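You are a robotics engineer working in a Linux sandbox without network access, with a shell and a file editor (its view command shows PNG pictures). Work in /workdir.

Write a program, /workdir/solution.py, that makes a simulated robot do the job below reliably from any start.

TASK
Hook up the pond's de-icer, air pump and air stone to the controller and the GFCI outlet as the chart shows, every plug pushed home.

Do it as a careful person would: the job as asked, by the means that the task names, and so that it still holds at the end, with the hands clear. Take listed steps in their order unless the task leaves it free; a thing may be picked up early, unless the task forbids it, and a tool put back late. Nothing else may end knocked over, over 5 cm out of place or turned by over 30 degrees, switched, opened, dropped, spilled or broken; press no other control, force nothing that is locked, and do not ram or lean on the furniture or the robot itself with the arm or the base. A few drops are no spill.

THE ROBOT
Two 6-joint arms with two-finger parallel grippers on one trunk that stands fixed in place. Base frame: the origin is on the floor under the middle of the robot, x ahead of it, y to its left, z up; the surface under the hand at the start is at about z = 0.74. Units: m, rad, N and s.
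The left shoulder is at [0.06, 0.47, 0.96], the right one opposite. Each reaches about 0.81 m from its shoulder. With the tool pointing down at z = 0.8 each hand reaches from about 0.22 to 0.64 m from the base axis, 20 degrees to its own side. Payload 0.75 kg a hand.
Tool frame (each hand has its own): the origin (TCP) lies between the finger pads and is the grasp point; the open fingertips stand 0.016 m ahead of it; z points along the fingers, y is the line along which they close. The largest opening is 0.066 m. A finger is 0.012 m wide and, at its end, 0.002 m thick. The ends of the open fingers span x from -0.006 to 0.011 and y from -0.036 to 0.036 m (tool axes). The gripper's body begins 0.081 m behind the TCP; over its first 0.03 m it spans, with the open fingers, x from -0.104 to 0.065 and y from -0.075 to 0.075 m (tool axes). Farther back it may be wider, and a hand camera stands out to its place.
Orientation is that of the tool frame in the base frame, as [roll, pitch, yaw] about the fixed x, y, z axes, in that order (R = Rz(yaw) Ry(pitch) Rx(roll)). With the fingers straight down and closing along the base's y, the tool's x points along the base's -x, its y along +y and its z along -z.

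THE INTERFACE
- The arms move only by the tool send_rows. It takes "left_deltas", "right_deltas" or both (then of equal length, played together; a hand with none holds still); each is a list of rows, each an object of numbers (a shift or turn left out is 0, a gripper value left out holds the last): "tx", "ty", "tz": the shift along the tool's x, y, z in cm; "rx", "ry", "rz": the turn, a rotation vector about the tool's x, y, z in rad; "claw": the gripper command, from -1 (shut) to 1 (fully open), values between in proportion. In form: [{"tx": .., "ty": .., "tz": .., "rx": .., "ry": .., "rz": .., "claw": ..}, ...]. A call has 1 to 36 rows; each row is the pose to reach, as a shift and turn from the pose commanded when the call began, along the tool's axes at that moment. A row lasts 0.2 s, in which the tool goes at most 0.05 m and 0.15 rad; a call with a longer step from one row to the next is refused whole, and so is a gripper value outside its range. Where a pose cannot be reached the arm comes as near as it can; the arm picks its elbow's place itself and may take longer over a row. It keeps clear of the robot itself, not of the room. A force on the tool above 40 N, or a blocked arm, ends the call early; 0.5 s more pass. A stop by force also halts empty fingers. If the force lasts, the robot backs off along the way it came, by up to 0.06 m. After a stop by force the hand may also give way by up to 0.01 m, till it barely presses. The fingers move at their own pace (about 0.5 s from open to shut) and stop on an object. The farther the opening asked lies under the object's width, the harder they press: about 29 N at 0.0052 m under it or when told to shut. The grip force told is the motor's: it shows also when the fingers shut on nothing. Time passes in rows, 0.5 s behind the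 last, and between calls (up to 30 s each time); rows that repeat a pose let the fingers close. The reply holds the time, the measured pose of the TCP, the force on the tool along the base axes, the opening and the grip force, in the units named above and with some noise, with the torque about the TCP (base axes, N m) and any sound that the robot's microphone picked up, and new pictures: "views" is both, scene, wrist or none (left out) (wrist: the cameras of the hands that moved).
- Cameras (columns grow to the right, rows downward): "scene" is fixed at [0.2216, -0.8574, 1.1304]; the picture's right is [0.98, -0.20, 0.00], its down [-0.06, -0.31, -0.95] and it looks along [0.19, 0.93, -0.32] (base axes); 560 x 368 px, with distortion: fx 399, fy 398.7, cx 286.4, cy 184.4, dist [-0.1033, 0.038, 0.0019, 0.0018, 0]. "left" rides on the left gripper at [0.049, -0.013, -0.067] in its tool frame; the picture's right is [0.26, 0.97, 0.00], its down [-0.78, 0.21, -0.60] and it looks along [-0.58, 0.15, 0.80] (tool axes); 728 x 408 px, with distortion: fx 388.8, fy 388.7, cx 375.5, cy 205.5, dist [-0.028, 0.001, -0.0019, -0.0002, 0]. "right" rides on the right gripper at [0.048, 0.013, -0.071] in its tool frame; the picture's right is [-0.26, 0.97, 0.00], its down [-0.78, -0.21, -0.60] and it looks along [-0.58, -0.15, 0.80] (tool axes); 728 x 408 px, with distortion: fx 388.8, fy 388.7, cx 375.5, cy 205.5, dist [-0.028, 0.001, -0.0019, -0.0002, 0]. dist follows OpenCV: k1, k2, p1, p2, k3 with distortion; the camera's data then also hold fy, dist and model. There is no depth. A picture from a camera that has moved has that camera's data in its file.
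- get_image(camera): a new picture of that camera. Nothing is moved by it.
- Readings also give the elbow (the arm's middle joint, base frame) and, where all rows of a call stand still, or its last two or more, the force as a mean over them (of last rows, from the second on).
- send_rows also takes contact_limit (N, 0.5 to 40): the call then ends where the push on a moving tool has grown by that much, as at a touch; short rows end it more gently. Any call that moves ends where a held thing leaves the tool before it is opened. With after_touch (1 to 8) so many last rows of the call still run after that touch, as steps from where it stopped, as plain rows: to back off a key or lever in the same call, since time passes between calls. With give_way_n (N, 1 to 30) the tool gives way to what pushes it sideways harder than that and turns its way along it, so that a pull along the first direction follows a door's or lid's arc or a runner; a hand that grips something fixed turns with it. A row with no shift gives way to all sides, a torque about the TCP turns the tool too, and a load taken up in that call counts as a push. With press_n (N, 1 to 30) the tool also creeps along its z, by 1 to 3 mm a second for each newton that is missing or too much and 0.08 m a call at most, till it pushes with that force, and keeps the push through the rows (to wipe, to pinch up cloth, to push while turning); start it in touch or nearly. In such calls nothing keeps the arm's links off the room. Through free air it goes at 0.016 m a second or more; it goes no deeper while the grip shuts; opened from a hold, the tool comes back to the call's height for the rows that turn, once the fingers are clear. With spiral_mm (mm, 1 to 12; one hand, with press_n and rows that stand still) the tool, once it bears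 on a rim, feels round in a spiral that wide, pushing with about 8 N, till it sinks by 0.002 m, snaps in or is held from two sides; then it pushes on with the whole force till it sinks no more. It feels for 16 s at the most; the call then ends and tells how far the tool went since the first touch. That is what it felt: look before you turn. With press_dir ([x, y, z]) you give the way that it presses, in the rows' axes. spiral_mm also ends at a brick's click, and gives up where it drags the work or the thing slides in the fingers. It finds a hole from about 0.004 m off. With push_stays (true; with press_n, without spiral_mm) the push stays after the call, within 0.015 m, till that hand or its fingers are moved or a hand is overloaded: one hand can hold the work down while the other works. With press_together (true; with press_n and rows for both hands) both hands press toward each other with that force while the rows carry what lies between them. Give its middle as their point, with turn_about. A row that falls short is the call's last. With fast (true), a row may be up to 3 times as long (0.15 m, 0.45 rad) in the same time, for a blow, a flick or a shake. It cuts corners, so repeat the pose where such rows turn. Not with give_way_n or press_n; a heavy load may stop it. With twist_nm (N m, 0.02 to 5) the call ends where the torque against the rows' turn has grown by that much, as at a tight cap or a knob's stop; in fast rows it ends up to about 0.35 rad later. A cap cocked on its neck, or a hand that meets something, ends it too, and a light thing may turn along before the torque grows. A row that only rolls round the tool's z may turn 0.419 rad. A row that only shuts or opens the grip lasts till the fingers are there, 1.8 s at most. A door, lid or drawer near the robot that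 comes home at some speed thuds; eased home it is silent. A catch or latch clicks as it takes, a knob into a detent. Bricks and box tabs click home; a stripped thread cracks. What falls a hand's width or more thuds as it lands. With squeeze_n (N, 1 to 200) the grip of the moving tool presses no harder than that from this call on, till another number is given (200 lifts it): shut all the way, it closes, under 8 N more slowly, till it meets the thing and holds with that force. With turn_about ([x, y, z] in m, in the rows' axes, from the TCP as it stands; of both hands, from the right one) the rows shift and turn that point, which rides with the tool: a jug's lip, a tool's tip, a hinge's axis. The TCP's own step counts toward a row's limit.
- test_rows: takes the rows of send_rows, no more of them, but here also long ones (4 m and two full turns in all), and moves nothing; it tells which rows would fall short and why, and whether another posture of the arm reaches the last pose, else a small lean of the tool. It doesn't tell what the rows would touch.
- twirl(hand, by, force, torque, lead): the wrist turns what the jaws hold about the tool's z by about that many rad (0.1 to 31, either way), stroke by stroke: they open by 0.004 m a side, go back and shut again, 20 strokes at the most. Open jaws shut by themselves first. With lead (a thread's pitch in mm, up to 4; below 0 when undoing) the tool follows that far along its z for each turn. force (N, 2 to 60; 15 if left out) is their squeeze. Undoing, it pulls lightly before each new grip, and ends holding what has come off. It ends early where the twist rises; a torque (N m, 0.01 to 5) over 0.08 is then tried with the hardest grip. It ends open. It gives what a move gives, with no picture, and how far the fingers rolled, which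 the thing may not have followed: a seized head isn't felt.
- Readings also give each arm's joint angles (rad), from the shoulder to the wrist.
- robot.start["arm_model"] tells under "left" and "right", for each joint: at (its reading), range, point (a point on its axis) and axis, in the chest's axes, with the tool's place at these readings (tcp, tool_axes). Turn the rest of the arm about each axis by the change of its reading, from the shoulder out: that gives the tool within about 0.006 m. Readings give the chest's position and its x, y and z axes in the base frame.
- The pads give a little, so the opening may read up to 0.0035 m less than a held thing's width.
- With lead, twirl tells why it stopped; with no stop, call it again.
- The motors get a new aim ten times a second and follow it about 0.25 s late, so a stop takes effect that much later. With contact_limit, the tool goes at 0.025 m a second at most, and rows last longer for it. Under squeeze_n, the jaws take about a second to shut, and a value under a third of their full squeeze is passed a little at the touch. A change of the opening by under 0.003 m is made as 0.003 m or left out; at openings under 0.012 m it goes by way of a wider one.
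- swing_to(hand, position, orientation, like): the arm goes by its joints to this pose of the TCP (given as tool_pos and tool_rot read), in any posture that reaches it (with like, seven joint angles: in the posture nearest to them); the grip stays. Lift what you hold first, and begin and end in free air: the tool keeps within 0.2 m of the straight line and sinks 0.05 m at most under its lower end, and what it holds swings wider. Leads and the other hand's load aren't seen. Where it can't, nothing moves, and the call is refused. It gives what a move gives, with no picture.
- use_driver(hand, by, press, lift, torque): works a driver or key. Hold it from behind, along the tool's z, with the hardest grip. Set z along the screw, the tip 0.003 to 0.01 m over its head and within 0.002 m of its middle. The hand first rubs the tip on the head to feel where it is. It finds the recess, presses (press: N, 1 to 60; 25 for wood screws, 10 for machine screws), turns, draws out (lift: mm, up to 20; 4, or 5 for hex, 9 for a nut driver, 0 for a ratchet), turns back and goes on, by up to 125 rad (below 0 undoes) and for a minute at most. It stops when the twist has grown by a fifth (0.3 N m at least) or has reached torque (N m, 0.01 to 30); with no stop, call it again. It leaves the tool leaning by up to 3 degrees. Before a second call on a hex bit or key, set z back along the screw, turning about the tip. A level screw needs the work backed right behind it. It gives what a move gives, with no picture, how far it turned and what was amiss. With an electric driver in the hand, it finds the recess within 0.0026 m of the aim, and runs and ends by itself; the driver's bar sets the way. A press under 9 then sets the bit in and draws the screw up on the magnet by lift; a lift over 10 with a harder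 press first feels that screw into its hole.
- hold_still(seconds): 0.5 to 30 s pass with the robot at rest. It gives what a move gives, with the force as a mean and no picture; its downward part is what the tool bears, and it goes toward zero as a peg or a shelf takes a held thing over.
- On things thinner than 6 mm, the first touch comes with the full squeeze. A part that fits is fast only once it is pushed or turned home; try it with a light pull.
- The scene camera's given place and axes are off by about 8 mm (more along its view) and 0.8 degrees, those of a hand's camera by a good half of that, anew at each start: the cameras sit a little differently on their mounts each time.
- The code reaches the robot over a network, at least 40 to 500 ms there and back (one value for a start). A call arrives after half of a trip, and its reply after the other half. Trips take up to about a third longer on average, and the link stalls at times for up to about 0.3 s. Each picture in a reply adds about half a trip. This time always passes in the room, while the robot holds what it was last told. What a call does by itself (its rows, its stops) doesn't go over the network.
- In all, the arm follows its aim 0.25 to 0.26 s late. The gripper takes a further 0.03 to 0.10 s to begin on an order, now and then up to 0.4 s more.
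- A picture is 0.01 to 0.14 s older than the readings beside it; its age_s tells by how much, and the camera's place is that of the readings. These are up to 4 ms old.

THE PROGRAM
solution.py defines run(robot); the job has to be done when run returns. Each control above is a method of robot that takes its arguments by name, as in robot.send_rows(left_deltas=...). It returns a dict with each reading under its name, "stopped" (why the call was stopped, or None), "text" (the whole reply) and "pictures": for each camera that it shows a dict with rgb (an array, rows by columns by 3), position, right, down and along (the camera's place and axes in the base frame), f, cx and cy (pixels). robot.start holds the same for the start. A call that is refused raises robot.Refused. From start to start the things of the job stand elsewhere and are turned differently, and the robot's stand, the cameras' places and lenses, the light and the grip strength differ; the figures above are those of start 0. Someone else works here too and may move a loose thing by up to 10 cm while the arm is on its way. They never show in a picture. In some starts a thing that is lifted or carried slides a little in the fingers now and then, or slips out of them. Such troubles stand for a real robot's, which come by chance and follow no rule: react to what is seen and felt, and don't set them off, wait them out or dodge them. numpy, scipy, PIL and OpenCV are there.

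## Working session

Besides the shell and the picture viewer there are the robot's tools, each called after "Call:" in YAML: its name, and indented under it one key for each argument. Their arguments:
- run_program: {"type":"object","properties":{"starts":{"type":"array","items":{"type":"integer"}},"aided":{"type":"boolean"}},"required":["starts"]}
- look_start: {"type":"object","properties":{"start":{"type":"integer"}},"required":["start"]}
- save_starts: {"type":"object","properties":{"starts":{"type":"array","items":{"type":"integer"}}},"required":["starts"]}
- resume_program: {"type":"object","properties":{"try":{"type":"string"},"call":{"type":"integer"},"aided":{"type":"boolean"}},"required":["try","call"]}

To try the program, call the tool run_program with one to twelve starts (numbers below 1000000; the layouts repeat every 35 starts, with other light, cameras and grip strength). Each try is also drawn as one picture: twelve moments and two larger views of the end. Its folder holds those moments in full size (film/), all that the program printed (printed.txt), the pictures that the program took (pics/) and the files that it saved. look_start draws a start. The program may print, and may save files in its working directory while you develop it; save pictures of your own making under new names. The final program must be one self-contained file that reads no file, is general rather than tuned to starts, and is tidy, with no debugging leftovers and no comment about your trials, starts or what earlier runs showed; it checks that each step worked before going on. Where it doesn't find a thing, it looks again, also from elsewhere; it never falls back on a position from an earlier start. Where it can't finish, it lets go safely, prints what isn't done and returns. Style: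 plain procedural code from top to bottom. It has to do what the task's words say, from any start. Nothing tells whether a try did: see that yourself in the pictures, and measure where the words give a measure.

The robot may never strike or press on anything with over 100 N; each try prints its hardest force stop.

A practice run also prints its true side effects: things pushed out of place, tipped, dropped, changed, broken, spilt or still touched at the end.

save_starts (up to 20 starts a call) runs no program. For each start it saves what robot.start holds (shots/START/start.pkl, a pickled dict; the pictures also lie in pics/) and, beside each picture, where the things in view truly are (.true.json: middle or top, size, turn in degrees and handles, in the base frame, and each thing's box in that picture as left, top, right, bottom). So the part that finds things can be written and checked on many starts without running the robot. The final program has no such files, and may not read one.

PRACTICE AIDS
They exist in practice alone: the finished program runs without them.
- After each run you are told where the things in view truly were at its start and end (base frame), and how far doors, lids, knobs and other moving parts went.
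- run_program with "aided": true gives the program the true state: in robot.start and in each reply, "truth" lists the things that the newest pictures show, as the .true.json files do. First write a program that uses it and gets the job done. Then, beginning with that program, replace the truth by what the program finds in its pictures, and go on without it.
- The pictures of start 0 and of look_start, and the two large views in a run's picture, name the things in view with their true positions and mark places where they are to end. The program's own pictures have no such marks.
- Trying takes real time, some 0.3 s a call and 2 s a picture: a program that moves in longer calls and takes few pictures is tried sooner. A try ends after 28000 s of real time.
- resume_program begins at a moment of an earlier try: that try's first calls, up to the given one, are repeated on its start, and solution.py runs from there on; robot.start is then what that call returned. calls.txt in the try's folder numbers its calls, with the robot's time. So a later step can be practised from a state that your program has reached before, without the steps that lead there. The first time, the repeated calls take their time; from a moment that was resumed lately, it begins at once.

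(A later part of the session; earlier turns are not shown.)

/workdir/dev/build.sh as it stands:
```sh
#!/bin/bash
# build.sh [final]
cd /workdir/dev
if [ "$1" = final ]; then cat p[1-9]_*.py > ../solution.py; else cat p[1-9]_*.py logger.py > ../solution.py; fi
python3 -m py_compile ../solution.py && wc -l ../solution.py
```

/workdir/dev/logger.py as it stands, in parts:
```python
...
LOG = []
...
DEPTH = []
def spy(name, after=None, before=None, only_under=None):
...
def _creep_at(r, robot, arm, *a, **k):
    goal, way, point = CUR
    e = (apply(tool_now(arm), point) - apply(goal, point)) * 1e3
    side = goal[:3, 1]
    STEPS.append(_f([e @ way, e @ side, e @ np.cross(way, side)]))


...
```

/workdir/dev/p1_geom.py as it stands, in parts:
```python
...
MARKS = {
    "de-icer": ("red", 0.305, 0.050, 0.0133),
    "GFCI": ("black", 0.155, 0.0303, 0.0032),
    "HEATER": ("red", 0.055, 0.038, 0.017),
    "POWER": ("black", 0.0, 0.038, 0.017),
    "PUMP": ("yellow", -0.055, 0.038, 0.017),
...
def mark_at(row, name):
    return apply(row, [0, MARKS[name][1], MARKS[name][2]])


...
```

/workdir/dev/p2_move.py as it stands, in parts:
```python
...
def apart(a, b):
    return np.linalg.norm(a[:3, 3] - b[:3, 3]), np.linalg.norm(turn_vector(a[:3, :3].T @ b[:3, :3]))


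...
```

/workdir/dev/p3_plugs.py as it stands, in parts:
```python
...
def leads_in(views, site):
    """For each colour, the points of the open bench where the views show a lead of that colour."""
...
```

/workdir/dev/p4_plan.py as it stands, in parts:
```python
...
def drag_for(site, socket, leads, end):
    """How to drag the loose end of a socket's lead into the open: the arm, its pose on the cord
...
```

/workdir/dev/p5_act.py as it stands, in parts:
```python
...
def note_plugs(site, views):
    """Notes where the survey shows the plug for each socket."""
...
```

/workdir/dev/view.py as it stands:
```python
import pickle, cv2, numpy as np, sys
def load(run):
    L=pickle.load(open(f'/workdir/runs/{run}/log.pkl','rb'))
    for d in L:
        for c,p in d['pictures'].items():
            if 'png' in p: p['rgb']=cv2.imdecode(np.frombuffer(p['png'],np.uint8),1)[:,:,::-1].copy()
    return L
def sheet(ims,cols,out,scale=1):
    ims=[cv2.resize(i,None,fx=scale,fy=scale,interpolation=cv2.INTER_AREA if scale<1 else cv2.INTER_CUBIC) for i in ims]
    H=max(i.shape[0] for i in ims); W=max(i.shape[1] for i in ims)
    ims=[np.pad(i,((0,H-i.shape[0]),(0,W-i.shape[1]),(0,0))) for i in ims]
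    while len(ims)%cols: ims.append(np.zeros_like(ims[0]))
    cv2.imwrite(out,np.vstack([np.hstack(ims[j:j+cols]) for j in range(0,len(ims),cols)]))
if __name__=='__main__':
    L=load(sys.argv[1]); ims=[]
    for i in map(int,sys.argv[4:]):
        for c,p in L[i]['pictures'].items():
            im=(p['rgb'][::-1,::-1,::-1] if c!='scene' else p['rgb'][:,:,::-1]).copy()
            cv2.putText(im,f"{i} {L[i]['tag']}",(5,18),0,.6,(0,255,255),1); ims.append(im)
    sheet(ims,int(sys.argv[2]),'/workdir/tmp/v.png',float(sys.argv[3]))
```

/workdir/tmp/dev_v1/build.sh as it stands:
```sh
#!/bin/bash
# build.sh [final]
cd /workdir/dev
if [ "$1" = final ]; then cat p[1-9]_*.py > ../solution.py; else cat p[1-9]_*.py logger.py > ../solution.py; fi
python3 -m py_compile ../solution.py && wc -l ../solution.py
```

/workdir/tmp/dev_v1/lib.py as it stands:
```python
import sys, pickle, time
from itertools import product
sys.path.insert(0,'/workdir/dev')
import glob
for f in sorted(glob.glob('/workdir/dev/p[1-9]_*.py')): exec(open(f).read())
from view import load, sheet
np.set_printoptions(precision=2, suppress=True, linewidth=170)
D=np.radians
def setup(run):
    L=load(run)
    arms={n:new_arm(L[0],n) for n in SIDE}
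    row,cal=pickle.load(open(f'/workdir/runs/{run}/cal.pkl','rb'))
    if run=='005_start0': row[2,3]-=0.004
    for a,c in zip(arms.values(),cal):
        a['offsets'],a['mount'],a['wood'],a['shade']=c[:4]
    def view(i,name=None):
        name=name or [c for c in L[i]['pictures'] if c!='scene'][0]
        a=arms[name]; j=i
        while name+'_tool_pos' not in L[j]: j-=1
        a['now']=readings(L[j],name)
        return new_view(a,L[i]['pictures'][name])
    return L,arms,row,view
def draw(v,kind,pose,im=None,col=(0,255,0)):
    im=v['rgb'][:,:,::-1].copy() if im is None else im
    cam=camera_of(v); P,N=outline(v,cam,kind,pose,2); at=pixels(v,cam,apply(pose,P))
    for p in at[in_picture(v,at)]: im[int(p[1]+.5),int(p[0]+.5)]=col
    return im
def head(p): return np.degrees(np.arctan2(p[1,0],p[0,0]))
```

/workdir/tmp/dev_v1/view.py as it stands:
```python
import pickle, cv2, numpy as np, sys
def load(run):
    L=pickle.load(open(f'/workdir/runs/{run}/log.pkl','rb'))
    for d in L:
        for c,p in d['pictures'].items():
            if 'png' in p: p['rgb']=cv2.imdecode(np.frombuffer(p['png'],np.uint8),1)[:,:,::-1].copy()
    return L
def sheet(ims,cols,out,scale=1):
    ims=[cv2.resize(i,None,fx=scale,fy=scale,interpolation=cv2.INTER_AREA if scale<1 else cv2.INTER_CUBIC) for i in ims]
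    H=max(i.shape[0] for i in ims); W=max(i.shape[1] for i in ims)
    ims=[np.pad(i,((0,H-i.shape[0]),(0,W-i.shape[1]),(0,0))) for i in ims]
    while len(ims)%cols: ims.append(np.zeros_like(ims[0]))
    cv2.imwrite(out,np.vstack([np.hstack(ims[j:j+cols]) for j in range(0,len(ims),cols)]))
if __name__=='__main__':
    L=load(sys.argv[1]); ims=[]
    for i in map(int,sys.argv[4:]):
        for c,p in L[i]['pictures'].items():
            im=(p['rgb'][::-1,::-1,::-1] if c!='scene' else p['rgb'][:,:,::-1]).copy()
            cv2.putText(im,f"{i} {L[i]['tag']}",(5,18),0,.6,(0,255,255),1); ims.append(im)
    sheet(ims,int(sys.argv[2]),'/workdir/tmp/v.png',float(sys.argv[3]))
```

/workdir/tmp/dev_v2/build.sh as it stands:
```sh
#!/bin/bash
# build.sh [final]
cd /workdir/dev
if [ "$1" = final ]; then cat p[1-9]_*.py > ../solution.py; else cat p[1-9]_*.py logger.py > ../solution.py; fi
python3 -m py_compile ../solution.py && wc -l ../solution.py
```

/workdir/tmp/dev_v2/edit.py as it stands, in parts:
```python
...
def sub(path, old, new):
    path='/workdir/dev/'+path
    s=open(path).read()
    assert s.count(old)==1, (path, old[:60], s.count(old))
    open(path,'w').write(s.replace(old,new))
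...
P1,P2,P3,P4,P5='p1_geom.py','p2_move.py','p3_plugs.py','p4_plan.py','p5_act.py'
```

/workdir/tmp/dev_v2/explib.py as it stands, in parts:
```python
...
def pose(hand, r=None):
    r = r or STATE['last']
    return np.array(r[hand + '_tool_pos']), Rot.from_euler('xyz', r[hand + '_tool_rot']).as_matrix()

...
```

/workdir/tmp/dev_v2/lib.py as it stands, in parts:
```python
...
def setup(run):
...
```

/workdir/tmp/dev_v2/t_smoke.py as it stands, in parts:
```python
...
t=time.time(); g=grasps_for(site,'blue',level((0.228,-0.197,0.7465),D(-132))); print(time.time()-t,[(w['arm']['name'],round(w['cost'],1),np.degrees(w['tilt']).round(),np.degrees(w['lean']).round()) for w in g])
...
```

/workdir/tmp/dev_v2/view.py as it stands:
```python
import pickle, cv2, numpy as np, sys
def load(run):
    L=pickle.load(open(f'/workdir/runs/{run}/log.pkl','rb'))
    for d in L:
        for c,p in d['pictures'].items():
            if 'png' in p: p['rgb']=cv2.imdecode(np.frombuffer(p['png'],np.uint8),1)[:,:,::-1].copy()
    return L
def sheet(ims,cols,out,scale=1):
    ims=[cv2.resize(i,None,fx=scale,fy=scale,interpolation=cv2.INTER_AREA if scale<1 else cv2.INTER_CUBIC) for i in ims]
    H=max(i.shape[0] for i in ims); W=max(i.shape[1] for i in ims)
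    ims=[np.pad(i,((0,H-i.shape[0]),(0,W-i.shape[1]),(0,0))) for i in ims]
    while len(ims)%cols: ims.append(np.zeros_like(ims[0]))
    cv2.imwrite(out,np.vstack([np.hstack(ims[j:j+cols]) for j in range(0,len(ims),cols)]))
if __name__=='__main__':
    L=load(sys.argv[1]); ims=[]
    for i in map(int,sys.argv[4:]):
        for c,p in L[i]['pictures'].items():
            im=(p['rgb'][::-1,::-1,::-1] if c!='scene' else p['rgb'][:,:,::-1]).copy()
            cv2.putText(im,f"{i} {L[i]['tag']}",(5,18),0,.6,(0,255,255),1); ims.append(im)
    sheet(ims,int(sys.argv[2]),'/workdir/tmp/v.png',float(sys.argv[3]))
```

```bash
cd /workdir; cat dev/p5_act.py
```

```text
# ---------------------------------------------------------------- finding plugs

def likely_plugs(view, site, kind):
    """What may be plugs of a kind in a view, as (score, pose), best first. A partly hidden one scores low."""
    found = [(score, pose) for score, pose in plugs_in(view, site, kind) if score > 0.55]
    if found and not is_round(kind):
        rivals = [entry for entry in plugs_in(view, site, "mains" if kind == "appliance" else "appliance") if wholly_shown(view, entry[1])]
        found = [(score, pose) for score, pose in found
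                 if not any(other > score and apart(pose, there)[0] < 0.025 for other, there in rivals)]
    return sorted(((score * (1 if wholly_shown(view, pose) else 0.75), pose) for score, pose in found), key=first, reverse=True)


def note_plugs(site, views):
    """Notes where the survey shows the plug for each socket."""
    for inner, outer, _ in LEADS:
        found = {kind: sorted((entry for view in views for entry in likely_plugs(view, site, kind) if entry[0] > 0.62), key=first, reverse=True)
                 for kind in {KINDS[inner], KINDS[outer]}}
        ends = [pose for _, pose in found[KINDS[inner]][:1]]
        ends += [pose for _, pose in found[KINDS[outer]] if all(apart(pose, end)[0] > 0.05 for end in ends)][:1]
        sockets = [inner, outer] if found[KINDS[inner]] else [outer]
        if KINDS[inner] == KINDS[outer] and ends:
            outward = np.sign(MARKS[outer][1])
            ends.sort(key=lambda pose: outward * pose[1, 3])
        site["loose"].update(zip(sockets, ends))


def use(robot, site, arm):
    """Clears the way for one arm, and parks this one too if it has lost track of its command."""
    for other in site["arms"]:
        if other is not arm or other["astray"]:
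            park(robot, other)


def look_at(robot, site, point, distance, heading):
    """A view of a point, from about a distance and between the open fingers of the hand that has it easiest."""
    options = []
    for arm, turned, tipped, scale in product(site["arms"], (0, -0.5, 0.5), (0, 0.2, 0.4), (1.0, 0.8, 1.3)):
        axes = hand_axes(heading + turned, tipped - 0.25)
        pose = frame(point - axes @ (arm["mount"][:3, 3] + scale * distance * np.array([-0.48, 0, 0.88])), axes)
        cost = max(awkwardness(site, arm, frame(UP * up) @ pose, WIDEST) for up in (0, -0.025))
        cost += abs(turned) + 3 * tipped + 4 * abs(scale - 1) + 2 * abs(point[1] - arm["shoulder"][1])
        options.append((cost + 0.5 * (apart(tool_now(arm), parking(arm))[0] < 0.04), arm, pose))
    cost, arm, pose = min(options, key=first)
    if cost == np.inf:
        return None
    use(robot, site, arm)
    travel(robot, arm, pose, WIDEST)
    return look(robot, arm)


def find_plug(robot, site, socket):
    """Looks for a socket's plug: first where it should lie, then all over the bench, and closer
    at whatever is doubtful. None if it doesn't show."""
    kind, (mate, length) = KINDS[socket], mate_of(socket)
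    expected = site["loose"][socket][:3, 3] if socket in site["loose"] else before(site, socket, 0.14)
    anchor = before(site, mate, 0.095)
    sweep = [np.array([x, y, expected[2]]) for x in (0.42, 0.27) for y in np.arange(-0.5, 0.61, 0.18)]
    if mate in site["plugged"]:
        expected = anchor + (expected - anchor) * min(1, (length - 0.11) / np.linalg.norm(expected - anchor))
        sweep = [point for point in sweep if np.linalg.norm(point - anchor) < length + 0.05]
    sweep.sort(key=lambda point: np.linalg.norm(point - expected))
    looks, doubtful = [(point, 0.36, 0.0) for point in [expected] + sweep], []
    while looks:
        view = look_at(robot, site, *looks.pop(0))
        found = likely_plugs(view, site, kind) if view else []
        if mate in site["plugged"]:
            found = [entry for entry in found if np.linalg.norm(entry[1][:3, 3] - anchor) < length + 0.05]
        elif mate in site["loose"] and KINDS[mate] == kind and len(looks) > 6:
            found = [entry for entry in found if np.linalg.norm(entry[1][:3, 3] - expected) < apart(entry[1], site["loose"][mate])[0]]
        if found and found[0][0] > 0.78:
            return found[0][1]
        for score, pose in found[:1]:
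            before = sum(apart(pose, there)[0] < 0.04 for _, there in doubtful)
            doubtful.append((score, pose))
            if before < 2:
                looks.insert(0, (pose[:3, 3], 0.26, -np.sign(pose[1, 3]) * before))
    return max(doubtful, key=first)[1] if doubtful else None


# --------------------------------------------------------------- handling plugs

def holding(arm, kind):
    """Tells whether the shut fingers have a plug's body between them, and no cord with it."""
    return -0.003 < arm["now"]["width"] - PLUGS[kind][1] < -0.0002


def let_go(robot, arm):
    """Opens the fingers a little and draws the hand back."""
    grip(robot, arm, max(arm["now"]["width"] + 0.01, 0.022))
    move(robot, arm, frame(UP * 0.01) @ tool_now(arm) @ frame((0, 0, -0.055)), pace=0.02)


def lower_onto(robot, arm, grasp, touch):
    """Brings the fingers down from above a grasp, either until they touch the bench or just to the grasp."""
    stations = (-30, -23, -16, -10, -5) + ((-1, 2, 4, 6, 8, 10, 12) if touch else (-2, 0, 0, 0))
    creep(robot, arm, frame(UP * 0.002 * touch) @ grasp, grasp[:3, 2], stations, (0, 0, 0.016))


def pick_up(robot, site, kind, plug, way):
    """Picks a lying plug up. Returns its pose in the hand, or None with the hand empty."""
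    arm, shape = way["arm"], (way["tilt"], way["lean"], way["high"])
    grasp, hold, opening = grasp_of(kind, plug, *shape)
    use(robot, site, arm)
    travel(robot, arm, hover_over(grasp), opening)
    score, plug = plug_on_bench(look(robot, arm), kind, plug, 0.008)
    grasp = grasp_of(kind, level(plug[:3, 3], np.arctan2(plug[1, 0], plug[0, 0])), *shape)[0]
    if score < 0.6 or awkwardness(site, arm, grasp, opening) == np.inf:
        return None
    lower_onto(robot, arm, grasp, not way["high"])
    grip(robot, arm, 0)
    if holding(arm, kind):
        hold = hold @ frame(((inverse(tool_now(arm) @ hold) @ plug)[0, 3], 0, 0))
        move(robot, arm, frame(UP * 0.01) @ tool_now(arm) @ frame((0, 0, -0.03)), pace=0.012)
        seen = plug_in_hand(look(robot, arm), kind, hold) if holding(arm, kind) else None
        if seen is not None:
            return seen
        if arm["now"]["width"] > 0.003:
            move(robot, arm, frame(UP * 0.004) @ grasp, pace=0.012)
    let_go(robot, arm)
    return None


def drag_out(robot, site, socket, plug):
    """Drags a plug that can't be taken where it lies, or that doesn't show, into the open by its cord."""
    views = []
    for arm in site["arms"]:
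        use(robot, site, arm)
        park(robot, arm)
        views += [look_from(robot, arm, *pose) for pose in BENCH_LOOKS]
    plan = drag_for(site, socket, leads_in(views, site), None if plug is None else plug[:3, 3])
    if plan is None:
        return
    arm, grasp, shift = plan
    use(robot, site, arm)
    travel(robot, arm, hover_over(grasp), 0.026)
    lower_onto(robot, arm, grasp, True)
    if 0.002 < grip(robot, arm, 0) < 0.01:
        move(robot, arm, *(frame(step) @ grasp for step in (UP * 0.025, shift + UP * 0.025, shift + UP * 0.008)), pace=0.01)
        if plug is not None:
            site["loose"][socket] = frame(shift) @ plug
    let_go(robot, arm)


def carry(robot, site, arm, hold, target):
    """Takes the held plug away from the devices, over the leads and down to a pose."""
    row, here = site["row"], tool_now(arm) @ hold
    goals = []
    for pose in (here, target):
        x, y, _ = apply(inverse(row), pose[:3, 3])
        goals.append(frame(apply(row, [min(x, -0.085), y, 0.072]), pose[:3, :3]) @ inverse(hold))
    move(robot, arm, *goals, target @ inverse(hold), pace=0.022)


def put_down(robot, site, socket, arm, hold, place):
    """Lays the held plug on the bench."""
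    carry(robot, site, arm, hold, frame(UP * 0.025) @ place)
    creep(robot, arm, place @ inverse(hold), -UP, (-14, -8, -3, 0, 2, 4, 6, 8))
    let_go(robot, arm)
    site["loose"][socket] = place


def aim_at(view, site, socket):
    """The seat of a socket, put right by where its mark shows in a view."""
    row, seat = site["row"], seat_of(site, socket)
    seen = measure_mark(view, row, socket, 0.35)
    if seen is None:
        return seat
    camera, middle = camera_of(view), mark_at(row, socket)
    slopes = (pixels(view, camera, middle + 0.001 * row[:3, 1:3].T) - pixels(view, camera, middle)).T / 0.001
    return seat @ frame(np.r_[0, np.linalg.solve(slopes, seen - pixels(view, camera, middle))])


def past(arm, seat, hold):
    """How far the held plug has got past its seat; below zero while it stands out."""
    return (inverse(seat) @ tool_now(arm) @ hold)[0, 3]


def drive(robot, arm, seat, hold, force, most):
    """Pushes the held plug straight along its seat's axis, harder whenever it lags, until it snaps home or
    the force has reached the most. Returns that force."""
    while force <= most and not arm["snapped"]:
        depth, *aside = (inverse(seat) @ tool_now(arm) @ hold)[:3, 3]
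        if depth > 0.004 or np.hypot(*aside) > 0.005 or arm["now"]["width"] < 0.002:
            break
        push(robot, arm, seat @ frame((depth + 0.0015, 0, 0)) @ inverse(hold), seat, force)
        force += 2.0 if past(arm, seat, hold) - depth < 0.001 and not arm["snapped"] else 0.0
    return force


def ease_off(robot, arm, seat, hold, force):
    """Gives a plug that has snapped home a last push, and takes the force off."""
    for load in ([force] if arm["snapped"] else []) + [0.0]:
        push(robot, arm, seat @ frame((past(arm, seat, hold), 0, 0)) @ inverse(hold), seat, load)


def plug_in(robot, site, socket, arm, hold):
    """Takes the held plug to its socket and pushes it in as far as the grip on its body allows. The hand ends empty."""
    kind = KINDS[socket]
    nose, roll = PLUGS[kind][3], way_in(site, socket, arm, hold)[1]
    waiting = rolled(seat_of(site, socket) @ frame((-0.065, 0, 0.004)), roll)
    carry(robot, site, arm, hold, waiting)
    for left, up in [(0, 0.5), (0, 1), (0, 1.5), (0, -1), (1.5, 0.5), (-1.5, 0.5), (0, 3), (0, -2.5)]:
        view = look(robot, arm)
        seen = plug_in_hand(view, kind, hold) if holding(arm, kind) else None
        if seen is None:
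            break
        hold = seen
        cost, roll = way_in(site, socket, arm, hold)
        if cost == np.inf:
            break
        seat = rolled(aim_at(view, site, socket), roll)
        creep(robot, arm, seat @ frame((-nose, left / 1000, up / 1000)) @ inverse(hold), seat[:3, 0],
              (-27, -19, -13, -9, -6, -4, -2, 0, 2, 4, 6, 8, 10), apply(hold, (HALF_BODY + nose, 0, 0)))
        touch = past(arm, seat, hold)
        force = drive(robot, arm, seat, hold, 2.0, 7.0) if touch > -nose - 0.004 else 0.0
        inside = past(arm, seat, hold) > max(min(touch + 0.0015, 0.003 - nose), -nose - 0.002)
        if inside:
            force = drive(robot, arm, seat, hold, force, BODY_FORCE)
            inside = past(arm, seat, hold) > 0.003 - nose
        ease_off(robot, arm, seat, hold, force)
        if inside or arm["now"]["width"] < 0.003:
            site["plugged"].add(socket)
            if arm["snapped"]:
                site["home"].add(socket)
            break
        move(robot, arm, frame(UP * 0.006) @ waiting @ inverse(hold), pace=0.015)
    site["loose"][socket] = lying(site, tool_now(arm) @ hold, kind)
    if socket not in site["plugged"] and arm["now"]["width"] > 0.003:
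        place = rest_for(site, socket, [{"cost": 0, "arm": arm, "hold": hold}])[2]
        if place is not None:
            return put_down(robot, site, socket, arm, hold, place)
    let_go(robot, arm)


def inspect(robot, site, socket):
    """Looks at the plug in a socket and notes if it is not there or not home. Returns its seat and its gap."""
    arm, roll, hold = from_behind(site, socket)
    use(robot, site, arm)
    for back in (0.01, 0.03):
        travel(robot, arm, hover_over(rolled(seat_of(site, socket) @ frame((-back, 0, 0)), roll) @ inverse(hold)), 0.044)
        view = look(robot, arm)
        seat = aim_at(view, site, socket)
        gap = gap_at(view, socket, seat)
        if gap is not None:
            break
    if gap is None:
        site["plugged"].discard(socket)
    if gap is None or gap > 0.002:
        site["home"].discard(socket)
    return seat, gap


def push_home(robot, site, socket):
    """Takes a plug that stands out of its socket by its sleeve and pushes against its body until it is home.
    One that hangs by its tip would buckle under that, and is first pushed on by its body."""
    _, width, _, nose = PLUGS[KINDS[socket]]
    seat, gap = inspect(robot, site, socket)
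    if gap is None:
        return
    if gap < 0.0012 and socket in site["pushed"]:
        site["home"].add(socket)
        return
    arm, roll, hold = from_behind(site, socket)
    seat, hanging = rolled(seat, roll), gap > nose - 0.0035
    if hanging:
        hold = hold @ frame((-0.016, 0, 0))
    goal = seat @ frame((-gap - 0.0015, 0, 0)) @ inverse(hold)
    move(robot, arm, frame(-0.017 * seat[:3, 0]) @ goal, opening=width + 0.02 if hanging else 0.028, pace=0.015)
    creep(robot, arm, goal, seat[:3, 0], (-12, -8, -5, -2, 0, 0))
    if 0.003 < grip(robot, arm, 0) < width + 0.002:
        force = drive(robot, arm, seat, hold, *((2.0, BODY_FORCE) if hanging else (8.0, FULL_FORCE)))
        ease_off(robot, arm, seat, hold, force)
        if arm["snapped"] or force > FULL_FORCE:
            site["pushed"].add(socket)
        if arm["snapped"]:
            site["home"].add(socket)
    let_go(robot, arm)


def fetch(robot, site, socket, plug, high):
    """Picks a socket's plug up and plugs it in, or lays it down better where it lies awkwardly.
    Tells whether it got hold of it."""
    kind = KINDS[socket]
    grasps = grasps_for(site, kind, plug, high)
    cost, way = direct_plan(site, socket, grasps)
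    place = None
    if cost > 16:
        _, way, place = rest_for(site, socket, grasps)
    hold = None if way is None else pick_up(robot, site, kind, plug, way)
    if hold is not None and place is not None:
        put_down(robot, site, socket, way["arm"], hold, place)
    elif hold is not None:
        plug_in(robot, site, socket, way["arm"], hold)
    return hold is not None


def connect(robot, site, socket):
    """Works at one socket until its plug is home, or for so many steps."""
    misses = 0
    for _ in range(10):
        if socket in site["home"]:
            return
        if socket in site["plugged"]:
            push_home(robot, site, socket)
            continue
        plug = find_plug(robot, site, socket)
        if plug is not None:
            plug = site["loose"][socket] = lying(site, plug, KINDS[socket])
        if plug is None or misses == 2:
            drag_out(robot, site, socket, plug)
            misses = 0
        elif not fetch(robot, site, socket, plug, high=misses == 1):
            misses += 1


def hook_up(robot, site):
    """Connects lead after lead, the one nearest to the devices first, checks all the plugs and mends what is amiss."""
    leads = sorted(LEADS, key=lambda lead: -site["loose"].get(lead[0], np.eye(4))[0, 3])
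    for _ in range(3):
        for inner, outer, _ in leads:
            connect(robot, site, inner)
            connect(robot, site, outer)
        for socket in MARKS:
            if socket in site["plugged"]:
                inspect(robot, site, socket)
        if len(site["home"]) == len(MARKS):
            return


def run(robot):
    arms = [new_arm(robot.start, name) for name in SIDE]
    site = {"arms": arms, "loose": {}, "plugged": set(), "pushed": set(), "home": set()}
    try:
        site["row"], views = survey(robot, arms)
        if site["row"] is None:
            print("The devices could not be made out.")
        else:
            note_plugs(site, [view for view in views if view["read"][2, 3] > 0.95])
            hook_up(robot, site)
        for arm in arms:
            park(robot, arm)
    except robot.Refused as refusal:
        print("A move was refused:", refusal)
        for arm in arms:
            let_go(robot, arm)
    missing = [socket for socket in MARKS if socket not in site["home"]]
    if missing:
        print("Not done: no plug is home in", ", ".join(missing))
```

```bash
cd /workdir; cat dev/logger.py; cat dev/lib.py dev/edit.py dev/marks.py dev/resume.py
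```

```text
# ---- development only
import copy, pickle, time, traceback
LOG = []
TAG = ['']
NOTES = []
np.set_printoptions(precision=1, suppress=True, linewidth=200)


def say(*a):
    NOTES.append(f'{len(LOG) - 1:4d} ' + ' '.join(str(x) for x in a))


class Spy:
    def __init__(self, robot):
        self.robot, self.Refused, self.start = robot, robot.Refused, robot.start
        self.keep('start', {}, robot.start)

    def keep(self, name, args, r):
        d = {k: v for k, v in r.items() if k not in ('pictures', 'text')}
        d['pictures'] = {}
        for c, p in (r.get('pictures') or {}).items():
            p = dict(p)
            p['png'] = cv2.imencode('.png', np.asarray(p.pop('rgb'))[:, :, ::-1])[1].tobytes()
            d['pictures'][c] = p
        d.update(call=name, args=args, tag=TAG[0], marks=[])
        LOG.append(d)
        odd = {k: v for k, v in r.items() if (k in ('stopped', 'heard') or 'reach' in k or 'short' in k) and v and v != 'snap'}
        if odd: say('   !!', odd)
        return r

    def __getattr__(self, name):
        return lambda **k: self.keep(name, k, getattr(self.robot, name)(**k))


def _p(p):
    return None if p is None else f'{p[:3, 3] * 1e3} h{np.degrees(np.arctan2(p[1, 0], p[0, 0])):.0f} p{np.degrees(np.arcsin(p[2, 0])):.1f}'


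def _h(h):
    return None if h is None else f'{h[:3, 3] * 1e3} tilt{np.degrees(np.arcsin(h[2, 0])):.1f} yaw{np.degrees(np.arcsin(h[1, 0])):.1f}'


def _way(w):
    return None if w is None else f"{w['arm']['name']} " + ' '.join(f'{k}{np.degrees(w[k]):.0f}' for k in ('tilt', 'lean') if k in w) + f" {'HIGH' if w.get('high') else ''} c{w['cost']:.1f}"


DEPTH = []


def spy(name, after=None, before=None, only_under=None):
    if name not in globals(): return
    f = globals()[name]
    def g(*a, **k):
        on = only_under is None or (DEPTH and DEPTH[-1] in only_under)
        if before and on: before(*a, **k)
        DEPTH.append(name)
        try: r = f(*a, **k)
        finally: DEPTH.pop()
        try:
            if after and on: after(r, *a, **k)
        except Exception as e: say('SPY', name, repr(e))
        return r
    globals()[name] = g


def _mark(kind, pose):
    if pose is not None: LOG[-1]['marks'].append((kind, pose))


def _cal(r, arms, views):
    say('cal', None if r[0] is None else _p(r[0]), [sum(s[0]['arm'] is a for s in r[1]) for a in arms], [(np.degrees(a['offsets']), a['mount'][:3, 3] * 1e3) for a in arms])
    pickle.dump((r[0], [(a['offsets'], a['mount'], a['wood'], a['shade']) for a in arms]), open('cal.pkl', 'wb'))


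def _rel(arm, seat, hold):
    return (inverse(seat) @ tool_now(arm) @ hold)[:3, 3] * 1e3


def _f(v):
    return '(' + ','.join(f'{x:.1f}' for x in v) + ')'


STEPS, CUR = [], []
spy('calibrate', _cal)
spy('find_fingers', lambda r, a, v: r or say('FINGERS NOT FITTED', a['name']))
spy('note_plugs', lambda r, site, v: [say('  loose', k, _p(p)) for k, p in site['loose'].items()])
spy('connect', lambda r, robot, site, socket, *a: socket in site['home'] or say('=> FAILED', socket), lambda robot, site, socket, *a: (TAG.__setitem__(0, socket), socket in site['home'] or say('==', socket, f"t={max(d.get('time_s') or 0 for d in LOG)}")))
spy('likely_plugs', lambda r, view, site, kind: ([_mark(kind, p) for s, p in r], say('  sees', view['arm']['name'], [f'{s:.2f} {_p(p)}' for s, p in r[:2]])), only_under=['find_plug'])
for _n in ('find_plug', 'plugs_in', 'fetch', 'plug_in'): spy(_n)
spy('rest_for', lambda r, *a: say('  rest', f'{r[0]:.1f}', _way(r[1]), _p(r[2])))
spy('direct_plan', lambda r, *a: say('  direct', f'{r[0]:.1f}', _way(r[1])), only_under=['fetch'])
spy('pick_up', lambda r, *a: r is None and say('  NOT picked'))
spy('plug_on_bench', lambda r, view, kind, pose, *a: (_mark(kind, r[1]), say('  hover', f'{r[0]:.2f}', _p(r[1]), 'moved', (r[1] - pose)[:3, 3] * 1e3)), only_under=['pick_up'])


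def _creep_at(r, robot, arm, *a, **k):
    goal, way, point = CUR
    e = (apply(tool_now(arm), point) - apply(goal, point)) * 1e3
    side = goal[:3, 1]
    STEPS.append(_f([e @ way, e @ side, e @ np.cross(way, side)]))


spy('command', _creep_at, only_under=['creep'])
spy('creep', lambda r, *a: say('  creep', ' '.join(STEPS[-6:])), lambda robot, arm, goal, way, st, point=(0, 0, 0): (STEPS.clear(), CUR.__setitem__(slice(None), (goal, way, point))))
spy('grip', lambda r, robot, arm, opening, **k: opening == 0 and say('  grip', r))
spy('best_match', lambda r, *a, **k: STEPS.append(f'{r[0]:.2f}' + _f(r[1][[0, 2, 4]] * [1e3, 1e3, 57])), only_under=['plug_in_hand', 'gap_at'])
spy('fit_plug', lambda r, view, kind, *a: (STEPS.append(f'share{r[1]:.2f}'), _mark(kind, r[0])), only_under=['plug_in_hand', 'gap_at'])
spy('plug_in_hand', lambda r, view, kind, hold, *a: say('  in hand', _h(r), ' '.join(STEPS)), lambda *a: STEPS.clear())
spy('gap_at', lambda r, *a: say('  gap', TAG[0], None if r is None else f'{r * 1e3:.1f}', ' '.join(STEPS)), lambda *a: STEPS.clear())
spy('inspect', None, lambda robot, site, socket: TAG.__setitem__(0, socket))
spy('aim_at', lambda r, view, site, socket: say('  aim', (inverse(seat_of(site, socket)) @ r)[1:3, 3] * 1e3), only_under=['plug_in'])
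spy('push', lambda r, robot, arm, pose, seat, force: STEPS.append(f"{force:.0f}:{_rel(arm, *CUR)[0]:.1f}"), only_under=['drive'])
spy('drive', lambda r, robot, arm, seat, hold, *a: STEPS and say('  drive', ' '.join(STEPS), 'end', _f(_rel(arm, seat, hold)), 'F', _f(arm['now']['force']), 'SNAP' if arm['snapped'] else ''),
    lambda robot, arm, seat, hold, *a: (STEPS.clear(), CUR.__setitem__(slice(None), (seat, hold))))
spy('drag_for', lambda r, site, socket, leads, end: say('  DRAG', None if end is None else end * 1e3, {k: len(v) for k, v in leads.items()}, r and (r[0]['name'], r[1][:3, 3] * 1e3, r[2] * 1e3)))
spy('command', lambda r, robot, arm, *a: LOG[-1].update(aims={arm['name']: arm['aim']}))
spy('park', lambda r, robot, arm: LOG[-1].setdefault('aims', {}).update({arm['name']: arm['aim']}))
for _n in ('find_plug', 'push_home'): spy(_n, None, lambda robot, site, *a: LOG[-1].update(site=copy.deepcopy({k: site[k] for k in ('loose', 'plugged', 'pushed', 'home')})))
spy('put_down', lambda r, *a: say('  put down'))
_run = run


def run(robot):
    t = time.process_time()
    try:
        _run(Spy(robot))
    except Exception:
        say(traceback.format_exc()); print(traceback.format_exc()[-600:])
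    finally:
        say('cpu', round(time.process_time() - t))
        pickle.dump(LOG, open('log.pkl', 'wb'))
        open('notes.txt', 'w').write('\n'.join(NOTES) + '\n')
import sys, pickle, time
from itertools import product
sys.path.insert(0,'/workdir/dev')
import glob, os
for f in sorted(glob.glob('/workdir/dev/p[1-9]_*.py')): exec(open(f).read())
from view import load, sheet
np.set_printoptions(precision=2, suppress=True, linewidth=170)
D=np.radians
def setup(run):
    L=load(run)
    first_=L[0] if 'left' in L[0]['pictures'] else load([r for r in sorted(os.listdir('/workdir/runs')) if r.startswith('012_')][0])[0]
    arms={n:new_arm(first_,n) for n in SIDE}
    for n,a in arms.items(): a['shoulder']=np.add(L[0]['chest position'],L[0]['arm_model'][n]['point'][1])
    row,cal=pickle.load(open(f'/workdir/runs/{run}/cal.pkl','rb'))
    if run=='005_start0': row[2,3]-=0.004
    for a,c in zip(arms.values(),cal):
        a['offsets'],a['mount'],a['wood'],a['shade']=c[:4]
    def view(i,name=None):
        name=name or [c for c in L[i]['pictures'] if c!='scene'][0]
        a=arms[name]; j=i
        while name+'_tool_pos' not in L[j]: j-=1
        a['now']=readings(L[j],name)
        return new_view(a,L[i]['pictures'][name])
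    return L,arms,row,view
def draw(v,kind,pose,im=None,col=(0,255,0)):
    im=v['rgb'][:,:,::-1].copy() if im is None else im
    cam=camera_of(v); P,N=outline(v,cam,kind,pose,2); at=pixels(v,cam,apply(pose,P))
    for p in at[in_picture(v,at)]: im[int(p[1]+.5),int(p[0]+.5)]=col
    return im
def head(p): return np.degrees(np.arctan2(p[1,0],p[0,0]))
import re
def sub(path, old, new):
    path='/workdir/dev/'+path
    s=open(path).read()
    assert s.count(old)==1, (path, old[:60], s.count(old))
    open(path,'w').write(s.replace(old,new))
def func(path, name, new):
    """replace (or delete, new='') a top-level function"""
    path='/workdir/dev/'+path
    s=open(path).read()
    m=re.search(r'^def '+name+r'\(.*?(?=\n\n\n|\n*\Z)',s,re.S|re.M)
    assert m,(path,name)
    end=m.end()
    if not new: end=min(end+3,len(s))
    open(path,'w').write(s[:m.start()]+new.strip('\n')+s[end:])
P1,P2,P3,P4,P5='p1_geom.py','p2_move.py','p3_plugs.py','p4_plan.py','p5_act.py'
# marks.py RUN cols half idx... : crops round the logged marks
import sys; sys.path.insert(0,'/workdir/dev')
from lib import *
run=sys.argv[1]; L,arms,row,view=setup(run); ims=[]; half=int(sys.argv[3])
for i in map(int,sys.argv[4:]):
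    while not L[i]["pictures"]: i-=1
    v=view(i); raw=v['rgb'][:,:,::-1].copy()
    raw=np.uint8(255*(raw/255.)**0.7)
    if not L[i]['marks'] or half==0:
        im=raw.copy()
        for k,p in L[i]['marks']: draw(v,k,p,im)
        im=im[::-1,::-1].copy()
        if half: im=cv2.resize(im,(420,236),interpolation=cv2.INTER_AREA)
    else:
        k,p=L[i]['marks'][0]; cam=camera_of(v); c=pixels(v,cam,p[:3,3]); s=420/(2*half)
        M=np.array([[-s,0,210+s*c[0]],[0,-s,210+s*c[1]]]); im=cv2.warpAffine(raw,M,(420,420),flags=cv2.INTER_CUBIC)
        P,N=outline(v,cam,k,p,2); at=pixels(v,cam,apply(p,P))@M[:,:2].T+M[:,2]
        for a in at: cv2.circle(im,(int(a[0]+.5),int(a[1]+.5)),1,(0,255,0),-1)
    cv2.putText(im,f"{i} {L[i]['tag']}",(5,18),0,.6,(0,255,255),1); ims.append(im)
sheet(ims,int(sys.argv[2]),'/workdir/tmp/v.png')
# resume.py RUN idx script.py : solution.py = program + script's go(robot, site) with the run's calibration embedded
import sys, base64, zlib; sys.path.insert(0,'/workdir/dev')
from lib import *
run,idx,script=sys.argv[1],int(sys.argv[2]),sys.argv[3]
L,arms,row,view=setup(run)
for n,a in arms.items():
    j=idx
    while n+'_tool_pos' not in L[j]: j-=1
    a['now']=readings(L[j],n)
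    aims=[d['aims'][n] for d in L[:idx+1] if n in d.get('aims',{})]
    a['aim']=aims[-1] if aims else parking(a); a['astray']=not aims
state=[d['site'] for d in L[:idx+1] if 'site' in d]
site=dict(state[-1] if state else {'loose':{},'plugged':set(),'pushed':set(),'home':set()},arms=list(arms.values()),row=row)
blob=base64.b64encode(zlib.compress(pickle.dumps(site))).decode()
src=''.join(open(f).read() for f in sorted(glob.glob('/workdir/dev/p[1-9]_*.py')))
src+='\n\n'+open(script).read()+f'''

def run(robot):
    import pickle, base64, zlib
    site = pickle.loads(zlib.decompress(base64.b64decode({blob!r})))
    pickle.dump((site["row"], [(a['offsets'], a['mount'], a['wood'], a['shade']) for a in site["arms"]]), open('cal.pkl', 'wb'))
    LOG[0].update(pickle.loads(base64.b64decode({base64.b64encode(pickle.dumps({k:L[0][k] for k in ('arm_model','chest position')})).decode()!r})))
    go(robot, site)
'''+open('/workdir/dev/logger.py').read()
open('/workdir/solution.py','w').write(src)
```

```bash
cd /workdir/dev; python3 - <<'E'
from edit import *
sub(P5,'''            before = sum(apart(pose, there)[0] < 0.04 for _, there in doubtful)
            doubtful.append((score, pose))
            if before < 2:
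                looks.insert(0, (pose[:3, 3], 0.26, -np.sign(pose[1, 3]) * before))''','''            times = sum(apart(pose, there)[0] < 0.04 for _, there in doubtful)
            doubtful.append((score, pose))
            if times < 2:
                looks.insert(0, (pose[:3, 3], 0.26, -np.sign(pose[1, 3]) * times))''')
sub('logger.py','''spy('command', _creep_at, only_under=['creep'])
''','''def _cmd(r, robot, arm, *a, **k):
    LOG[-1].update(aims={arm['name']: arm['aim']})
    if DEPTH and DEPTH[-1] == 'creep': _creep_at(r, robot, arm)


spy('command', _cmd)
''')
sub('logger.py','''spy('command', lambda r, robot, arm, *a: LOG[-1].update(aims={arm['name']: arm['aim']}))
''','')
E
cat > /workdir/dev/names.py <<'E'
# poor man's pyflakes: undefined globals, shadowed functions, unused functions/imports
import symtable, builtins, ast, sys, glob
src=''.join(open(f).read() for f in sorted(glob.glob('/workdir/dev/p[1-9]_*.py')))
top=symtable.symtable(src,'s','exec')
G={s.get_name() for s in top.get_symbols() if s.is_assigned() or s.is_imported() or s.is_namespace()}
F={n.name for n in ast.parse(src).body if isinstance(n,ast.FunctionDef)}
used={s.get_name() for s in top.get_symbols() if s.is_referenced()}
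def walk(t,path):
    for s in t.get_symbols():
        n=s.get_name()
        if s.is_global():
            used.add(n)
            if n not in G and not hasattr(builtins,n): print('UNDEFINED',n,'in',path)
        elif s.is_local():
            if n in F: print('shadows',n,'in',path)
            if not s.is_referenced() and not s.is_parameter() and n!='_' and not any(n in [x.get_name() for x in c.get_symbols()] for c in t.get_children()): print('unused local',n,'in',path)
            if s.is_parameter() and not s.is_referenced() and n!='.0' and not any(n in [x.get_name() for x in c.get_symbols()] for c in t.get_children()): print('unused param',n,'in',path)
    for c in t.get_children(): walk(c,path+'.'+c.get_name())
for c in top.get_children(): walk(c,c.get_name())
print('unused globals',G-used-{'run'})
print('long lines',sum(len(l)>130 for l in src.split('\n')),'max',max(len(l) for l in src.split('\n')))
E
python3 /workdir/dev/names.py; cat t_smoke.py
```

```text
shadows run in finger_outline
shadows grid in rough_row
unused local leftward in rough_row
unused local colour in rough_row
unused local at in rough_row
unused local camera in rough_row
unused local left in measure_mark
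unused local high in measure_mark
shadows run in measure_mark
unused local pose in jacobian
unused local angles in barrel
shadows run in outline
unused local spots in outline
unused param opening in hand_points
unused param site in direct_plan
unused param socket in direct_plan
unused local cost in rest_for
unused local rivals in likely_plugs
unused param views in note_plugs
unused globals {'wrap', 'parts_of'}
long lines 14 max 144
import sys; sys.path.insert(0,'/workdir/dev')
from lib import *
L,arms,row,view=setup('009_start0')
site={'arms':list(arms.values()),'row':row,'plugged':set(MARKS),'loose':{}}
for s in MARKS:
    a,roll,hold=from_behind(site,s); print(s,a['name'],roll,np.degrees(np.arcsin(hold[2,0])))
for i,s in ((119,'PUMP'),(183,'POWER'),(202,'POWER'),(412,'AIR'),(412,'PUMP'),(251,'12 V')):
    v=view(i); print(i,s,gap_at(v,KINDS[s],aim_at(v,site,s)))
site['plugged']=set()
t=time.time(); g=grasps_for(site,'blue',level((0.228,-0.197,0.7465),D(-132))); print(time.time()-t,[(w['arm']['name'],round(w['cost'],1),np.degrees(w['tilt']).round(),np.degrees(w['lean']).round()) for w in g])
print([(s,p[:3,3]) for s,p in likely_plugs(view(89),site,'appliance')])
```

```bash
cd /workdir/dev; python3 --version; cat > t_drag.py <<'E'
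import sys; sys.path.insert(0,'/workdir/dev')
from lib import *
ims=[]
for run in sys.argv[1:]:
    L,arms,row,view=setup(run)
    idx=[i for i in range(1,60) if L[i]['pictures']][:18]
    views=[view(i) for i in idx]; views=[v for v in views if v['read'][2,3]>0.95]
    site={'arms':list(arms.values()),'row':row,'plugged':set(),'loose':{},'home':set(),'pushed':set()}
    t=time.time(); note_plugs(site,views); t1=time.time()
    leads=leads_in(views,site); t2=time.time()
    im=np.full((300,700,3),200,np.uint8)
    P=lambda p:(int((0.7-p[1])*500),int((0.72-p[0])*500))
    for c,col in dict(red=(0,0,255),yellow=(0,255,255),blue=(255,0,0),black=(0,0,0)).items():
        for p in leads[c]: im[P(p)[1],P(p)[0]]=col
    for s in MARKS:
        cv2.circle(im,P(mark_at(row,s)),3,(0,128,0),1)
        pl=site['loose'].get(s)
        t3=time.time(); r=drag_for(site,s,leads,None if pl is None else pl[:3,3])
        print(run,s,None if pl is None else pl[:3,3]*1e3,r and (r[0]['name'],r[1][:3,3]*1e3,r[2]*1e3),round(time.time()-t3,1))
        if r:
            cv2.arrowedLine(im,P(r[1][:3,3]),P(r[1][:3,3]+r[2]),(0,160,0),1)
    print(t1-t,t2-t1)
    ims.append(im)
sheet(ims,2,'/workdir/tmp/v.png')
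E
OMP_NUM_THREADS=1 python3 t_drag.py 012_start0 012_start1 012_start3 012_start5
```

```text
Python 3.13.15
012_start0 de-icer [424.22 524.95 747.3 ] ('left', array([429.04, 504.07, 755.24]), array([ -40., -100.,    0.])) 0.1
012_start0 GFCI [484.4  482.86 750.38] ('left', array([491.71, 462.8 , 755.24]), array([-140., -140.,    0.])) 0.1
012_start0 HEATER [422.34  93.41 747.02] ('left', array([427.25, 122.07, 755.24]), array([-60.,  -0.,   0.])) 0.1
012_start0 POWER [467.34 117.01 747.37] ('left', array([467.  , 263.05, 755.48]), array([-100.,  -60.,    0.])) 0.2
012_start0 PUMP [480.99 -54.13 744.3 ] ('right', array([ 481.74, -177.  ,  754.72]), array([-100.,   40.,    0.])) 0.2
012_start0 12 V [ 497.93 -382.69  744.26] ('right', array([ 497.84, -342.12,  755.24]), array([-100.,  160.,    0.])) 0.1
012_start0 AIR [240.82  32.24 745.36] ('right', array([253.49,  -9.39, 754.72]), array([  60., -100.,    0.])) 0.1
012_start0 stone [ 318.96 -297.56  746.08] ('right', array([ 315.22, -266.36,  755.24]), array([40., 40.,  0.])) 0.1
7.669422626495361 0.09514331817626953
012_start1 de-icer [382.7  405.71 745.23] ('left', array([382.78, 378.19, 754.  ]), array([-40., -40.,   0.])) 0.1
012_start1 GFCI [446.59 424.52 749.12] ('left', array([445.47, 399.97, 754.  ]), array([-120., -160.,    0.])) 0.1
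012_start1 HEATER [335.25 -21.65 745.6 ] ('left', array([341.85,   4.06, 754.  ]), array([40., 40.,  0.])) 0.1
012_start1 POWER [335.73  76.97 746.17] ('right', array([346.69, 103.22, 753.48]), array([-40., -40.,   0.])) 0.1
012_start1 PUMP [440.14  73.24 743.32] ('left', array([446.7 ,  43.87, 754.  ]), array([-140.,  -60.,    0.])) 0.1
012_start1 12 V [ 472.18 -255.9   743.34] ('right', array([ 473.04, -222.74,  754.  ]), array([-80., 100.,   0.])) 0.1
012_start1 AIR [214.61  45.93 744.83] ('right', array([ 237.74, -140.94,  753.48]), array([  80., -120.,    0.])) 0.3
012_start1 stone [ 315.46 -279.73  744.98] ('right', array([ 305.25, -236.56,  754.  ]), array([40., 40.,  0.])) 0.1
8.955135107040405 0.09463977813720703
012_start3 de-icer [277.6  410.96 744.86] ('left', array([283.21, 384.38, 752.91]), array([ 40., -40.,   0.])) 0.1
012_start3 GFCI [428.53 507.37 748.06] ('left', array([435.56, 483.05, 752.91]), array([-20., -60.,   0.])) 0.1
012_start3 HEATER [325.75 -11.32 744.6 ] ('left', array([308.95,  97.33, 752.91]), array([-40.,  40.,   0.])) 0.1
012_start3 POWER [430.68 141.95 745.02] ('left', array([429.26, 241.66, 752.39]), array([-40., -40.,   0.])) 0.2
012_start3 PUMP [438.81 -25.23 741.99] ('right', array([441.16, -54.03, 753.16]), array([-40.,  40.,   0.])) 0.1
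012_start3 12 V [ 434.18 -355.25  741.93] ('right', array([ 437.58, -325.05,  752.91]), array([-80., 140.,   0.])) 0.1
012_start3 AIR [334.11  74.16 743.75] ('left', array([348.6 ,  19.7 , 752.91]), array([40., 40.,  0.])) 0.1
012_start3 stone [ 407.28 -257.01  743.07] ('right', array([ 404.3 , -224.95,  752.91]), array([-60.,  -0.,   0.])) 0.1
7.397689580917358 0.10339784622192383
012_start5 de-icer [284.14 399.66 748.6 ] ('left', array([296.46, 372.64, 757.62]), array([ 40., -60.,   0.])) 0.1
012_start5 GFCI [525.21 468.99 752.65] ('left', array([528.73, 449.44, 757.62]), array([-140., -160.,    0.])) 0.1
012_start5 HEATER [420.14 -10.37 749.02] ('left', array([413.02,  23.64, 757.87]), array([-40.,  40.,   0.])) 0.1
012_start5 POWER [430.3  116.74 749.81] ('left', array([441.61, 142.78, 757.1 ]), array([-100.,  -40.,    0.])) 0.1
012_start5 PUMP [470.14 -44.65 746.64] ('right', array([ 466.37, -188.43,  757.1 ]), array([-100.,   -0.,    0.])) 0.3
012_start5 12 V [ 485.33 -374.71  746.48] ('right', array([ 486.96, -344.28,  757.1 ]), array([-120.,  160.,    0.])) 0.1
012_start5 AIR [ 395.42 -164.26  747.9 ] ('right', array([ 404.78, -182.09,  757.62]), array([-40., -40.,   0.])) 0.1
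012_start5 stone [ 494.71 -486.53  747.7 ] ('right', array([ 488.36, -452.01,  757.62]), array([-80., 100.,   0.])) 0.1
8.174888610839844 0.1096501350402832
```

View /workdir/tmp/v.png

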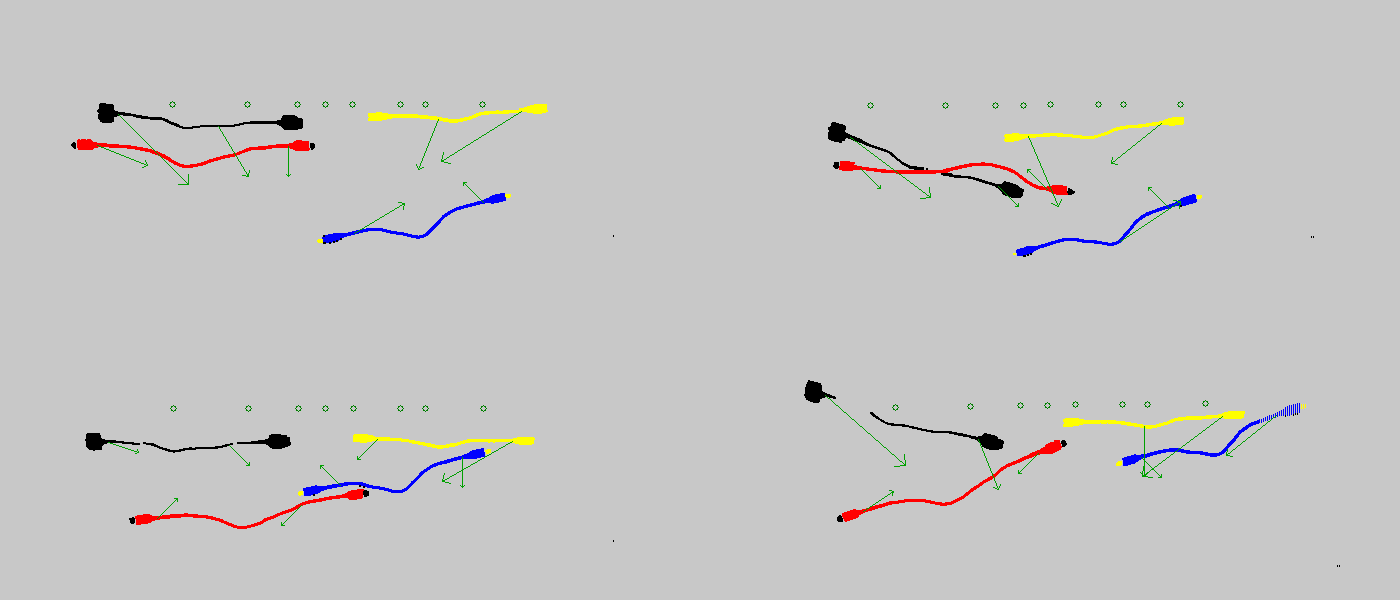

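```bash
cd /workdir; dev/build.sh
```

```text
1501 ../solution.py
```

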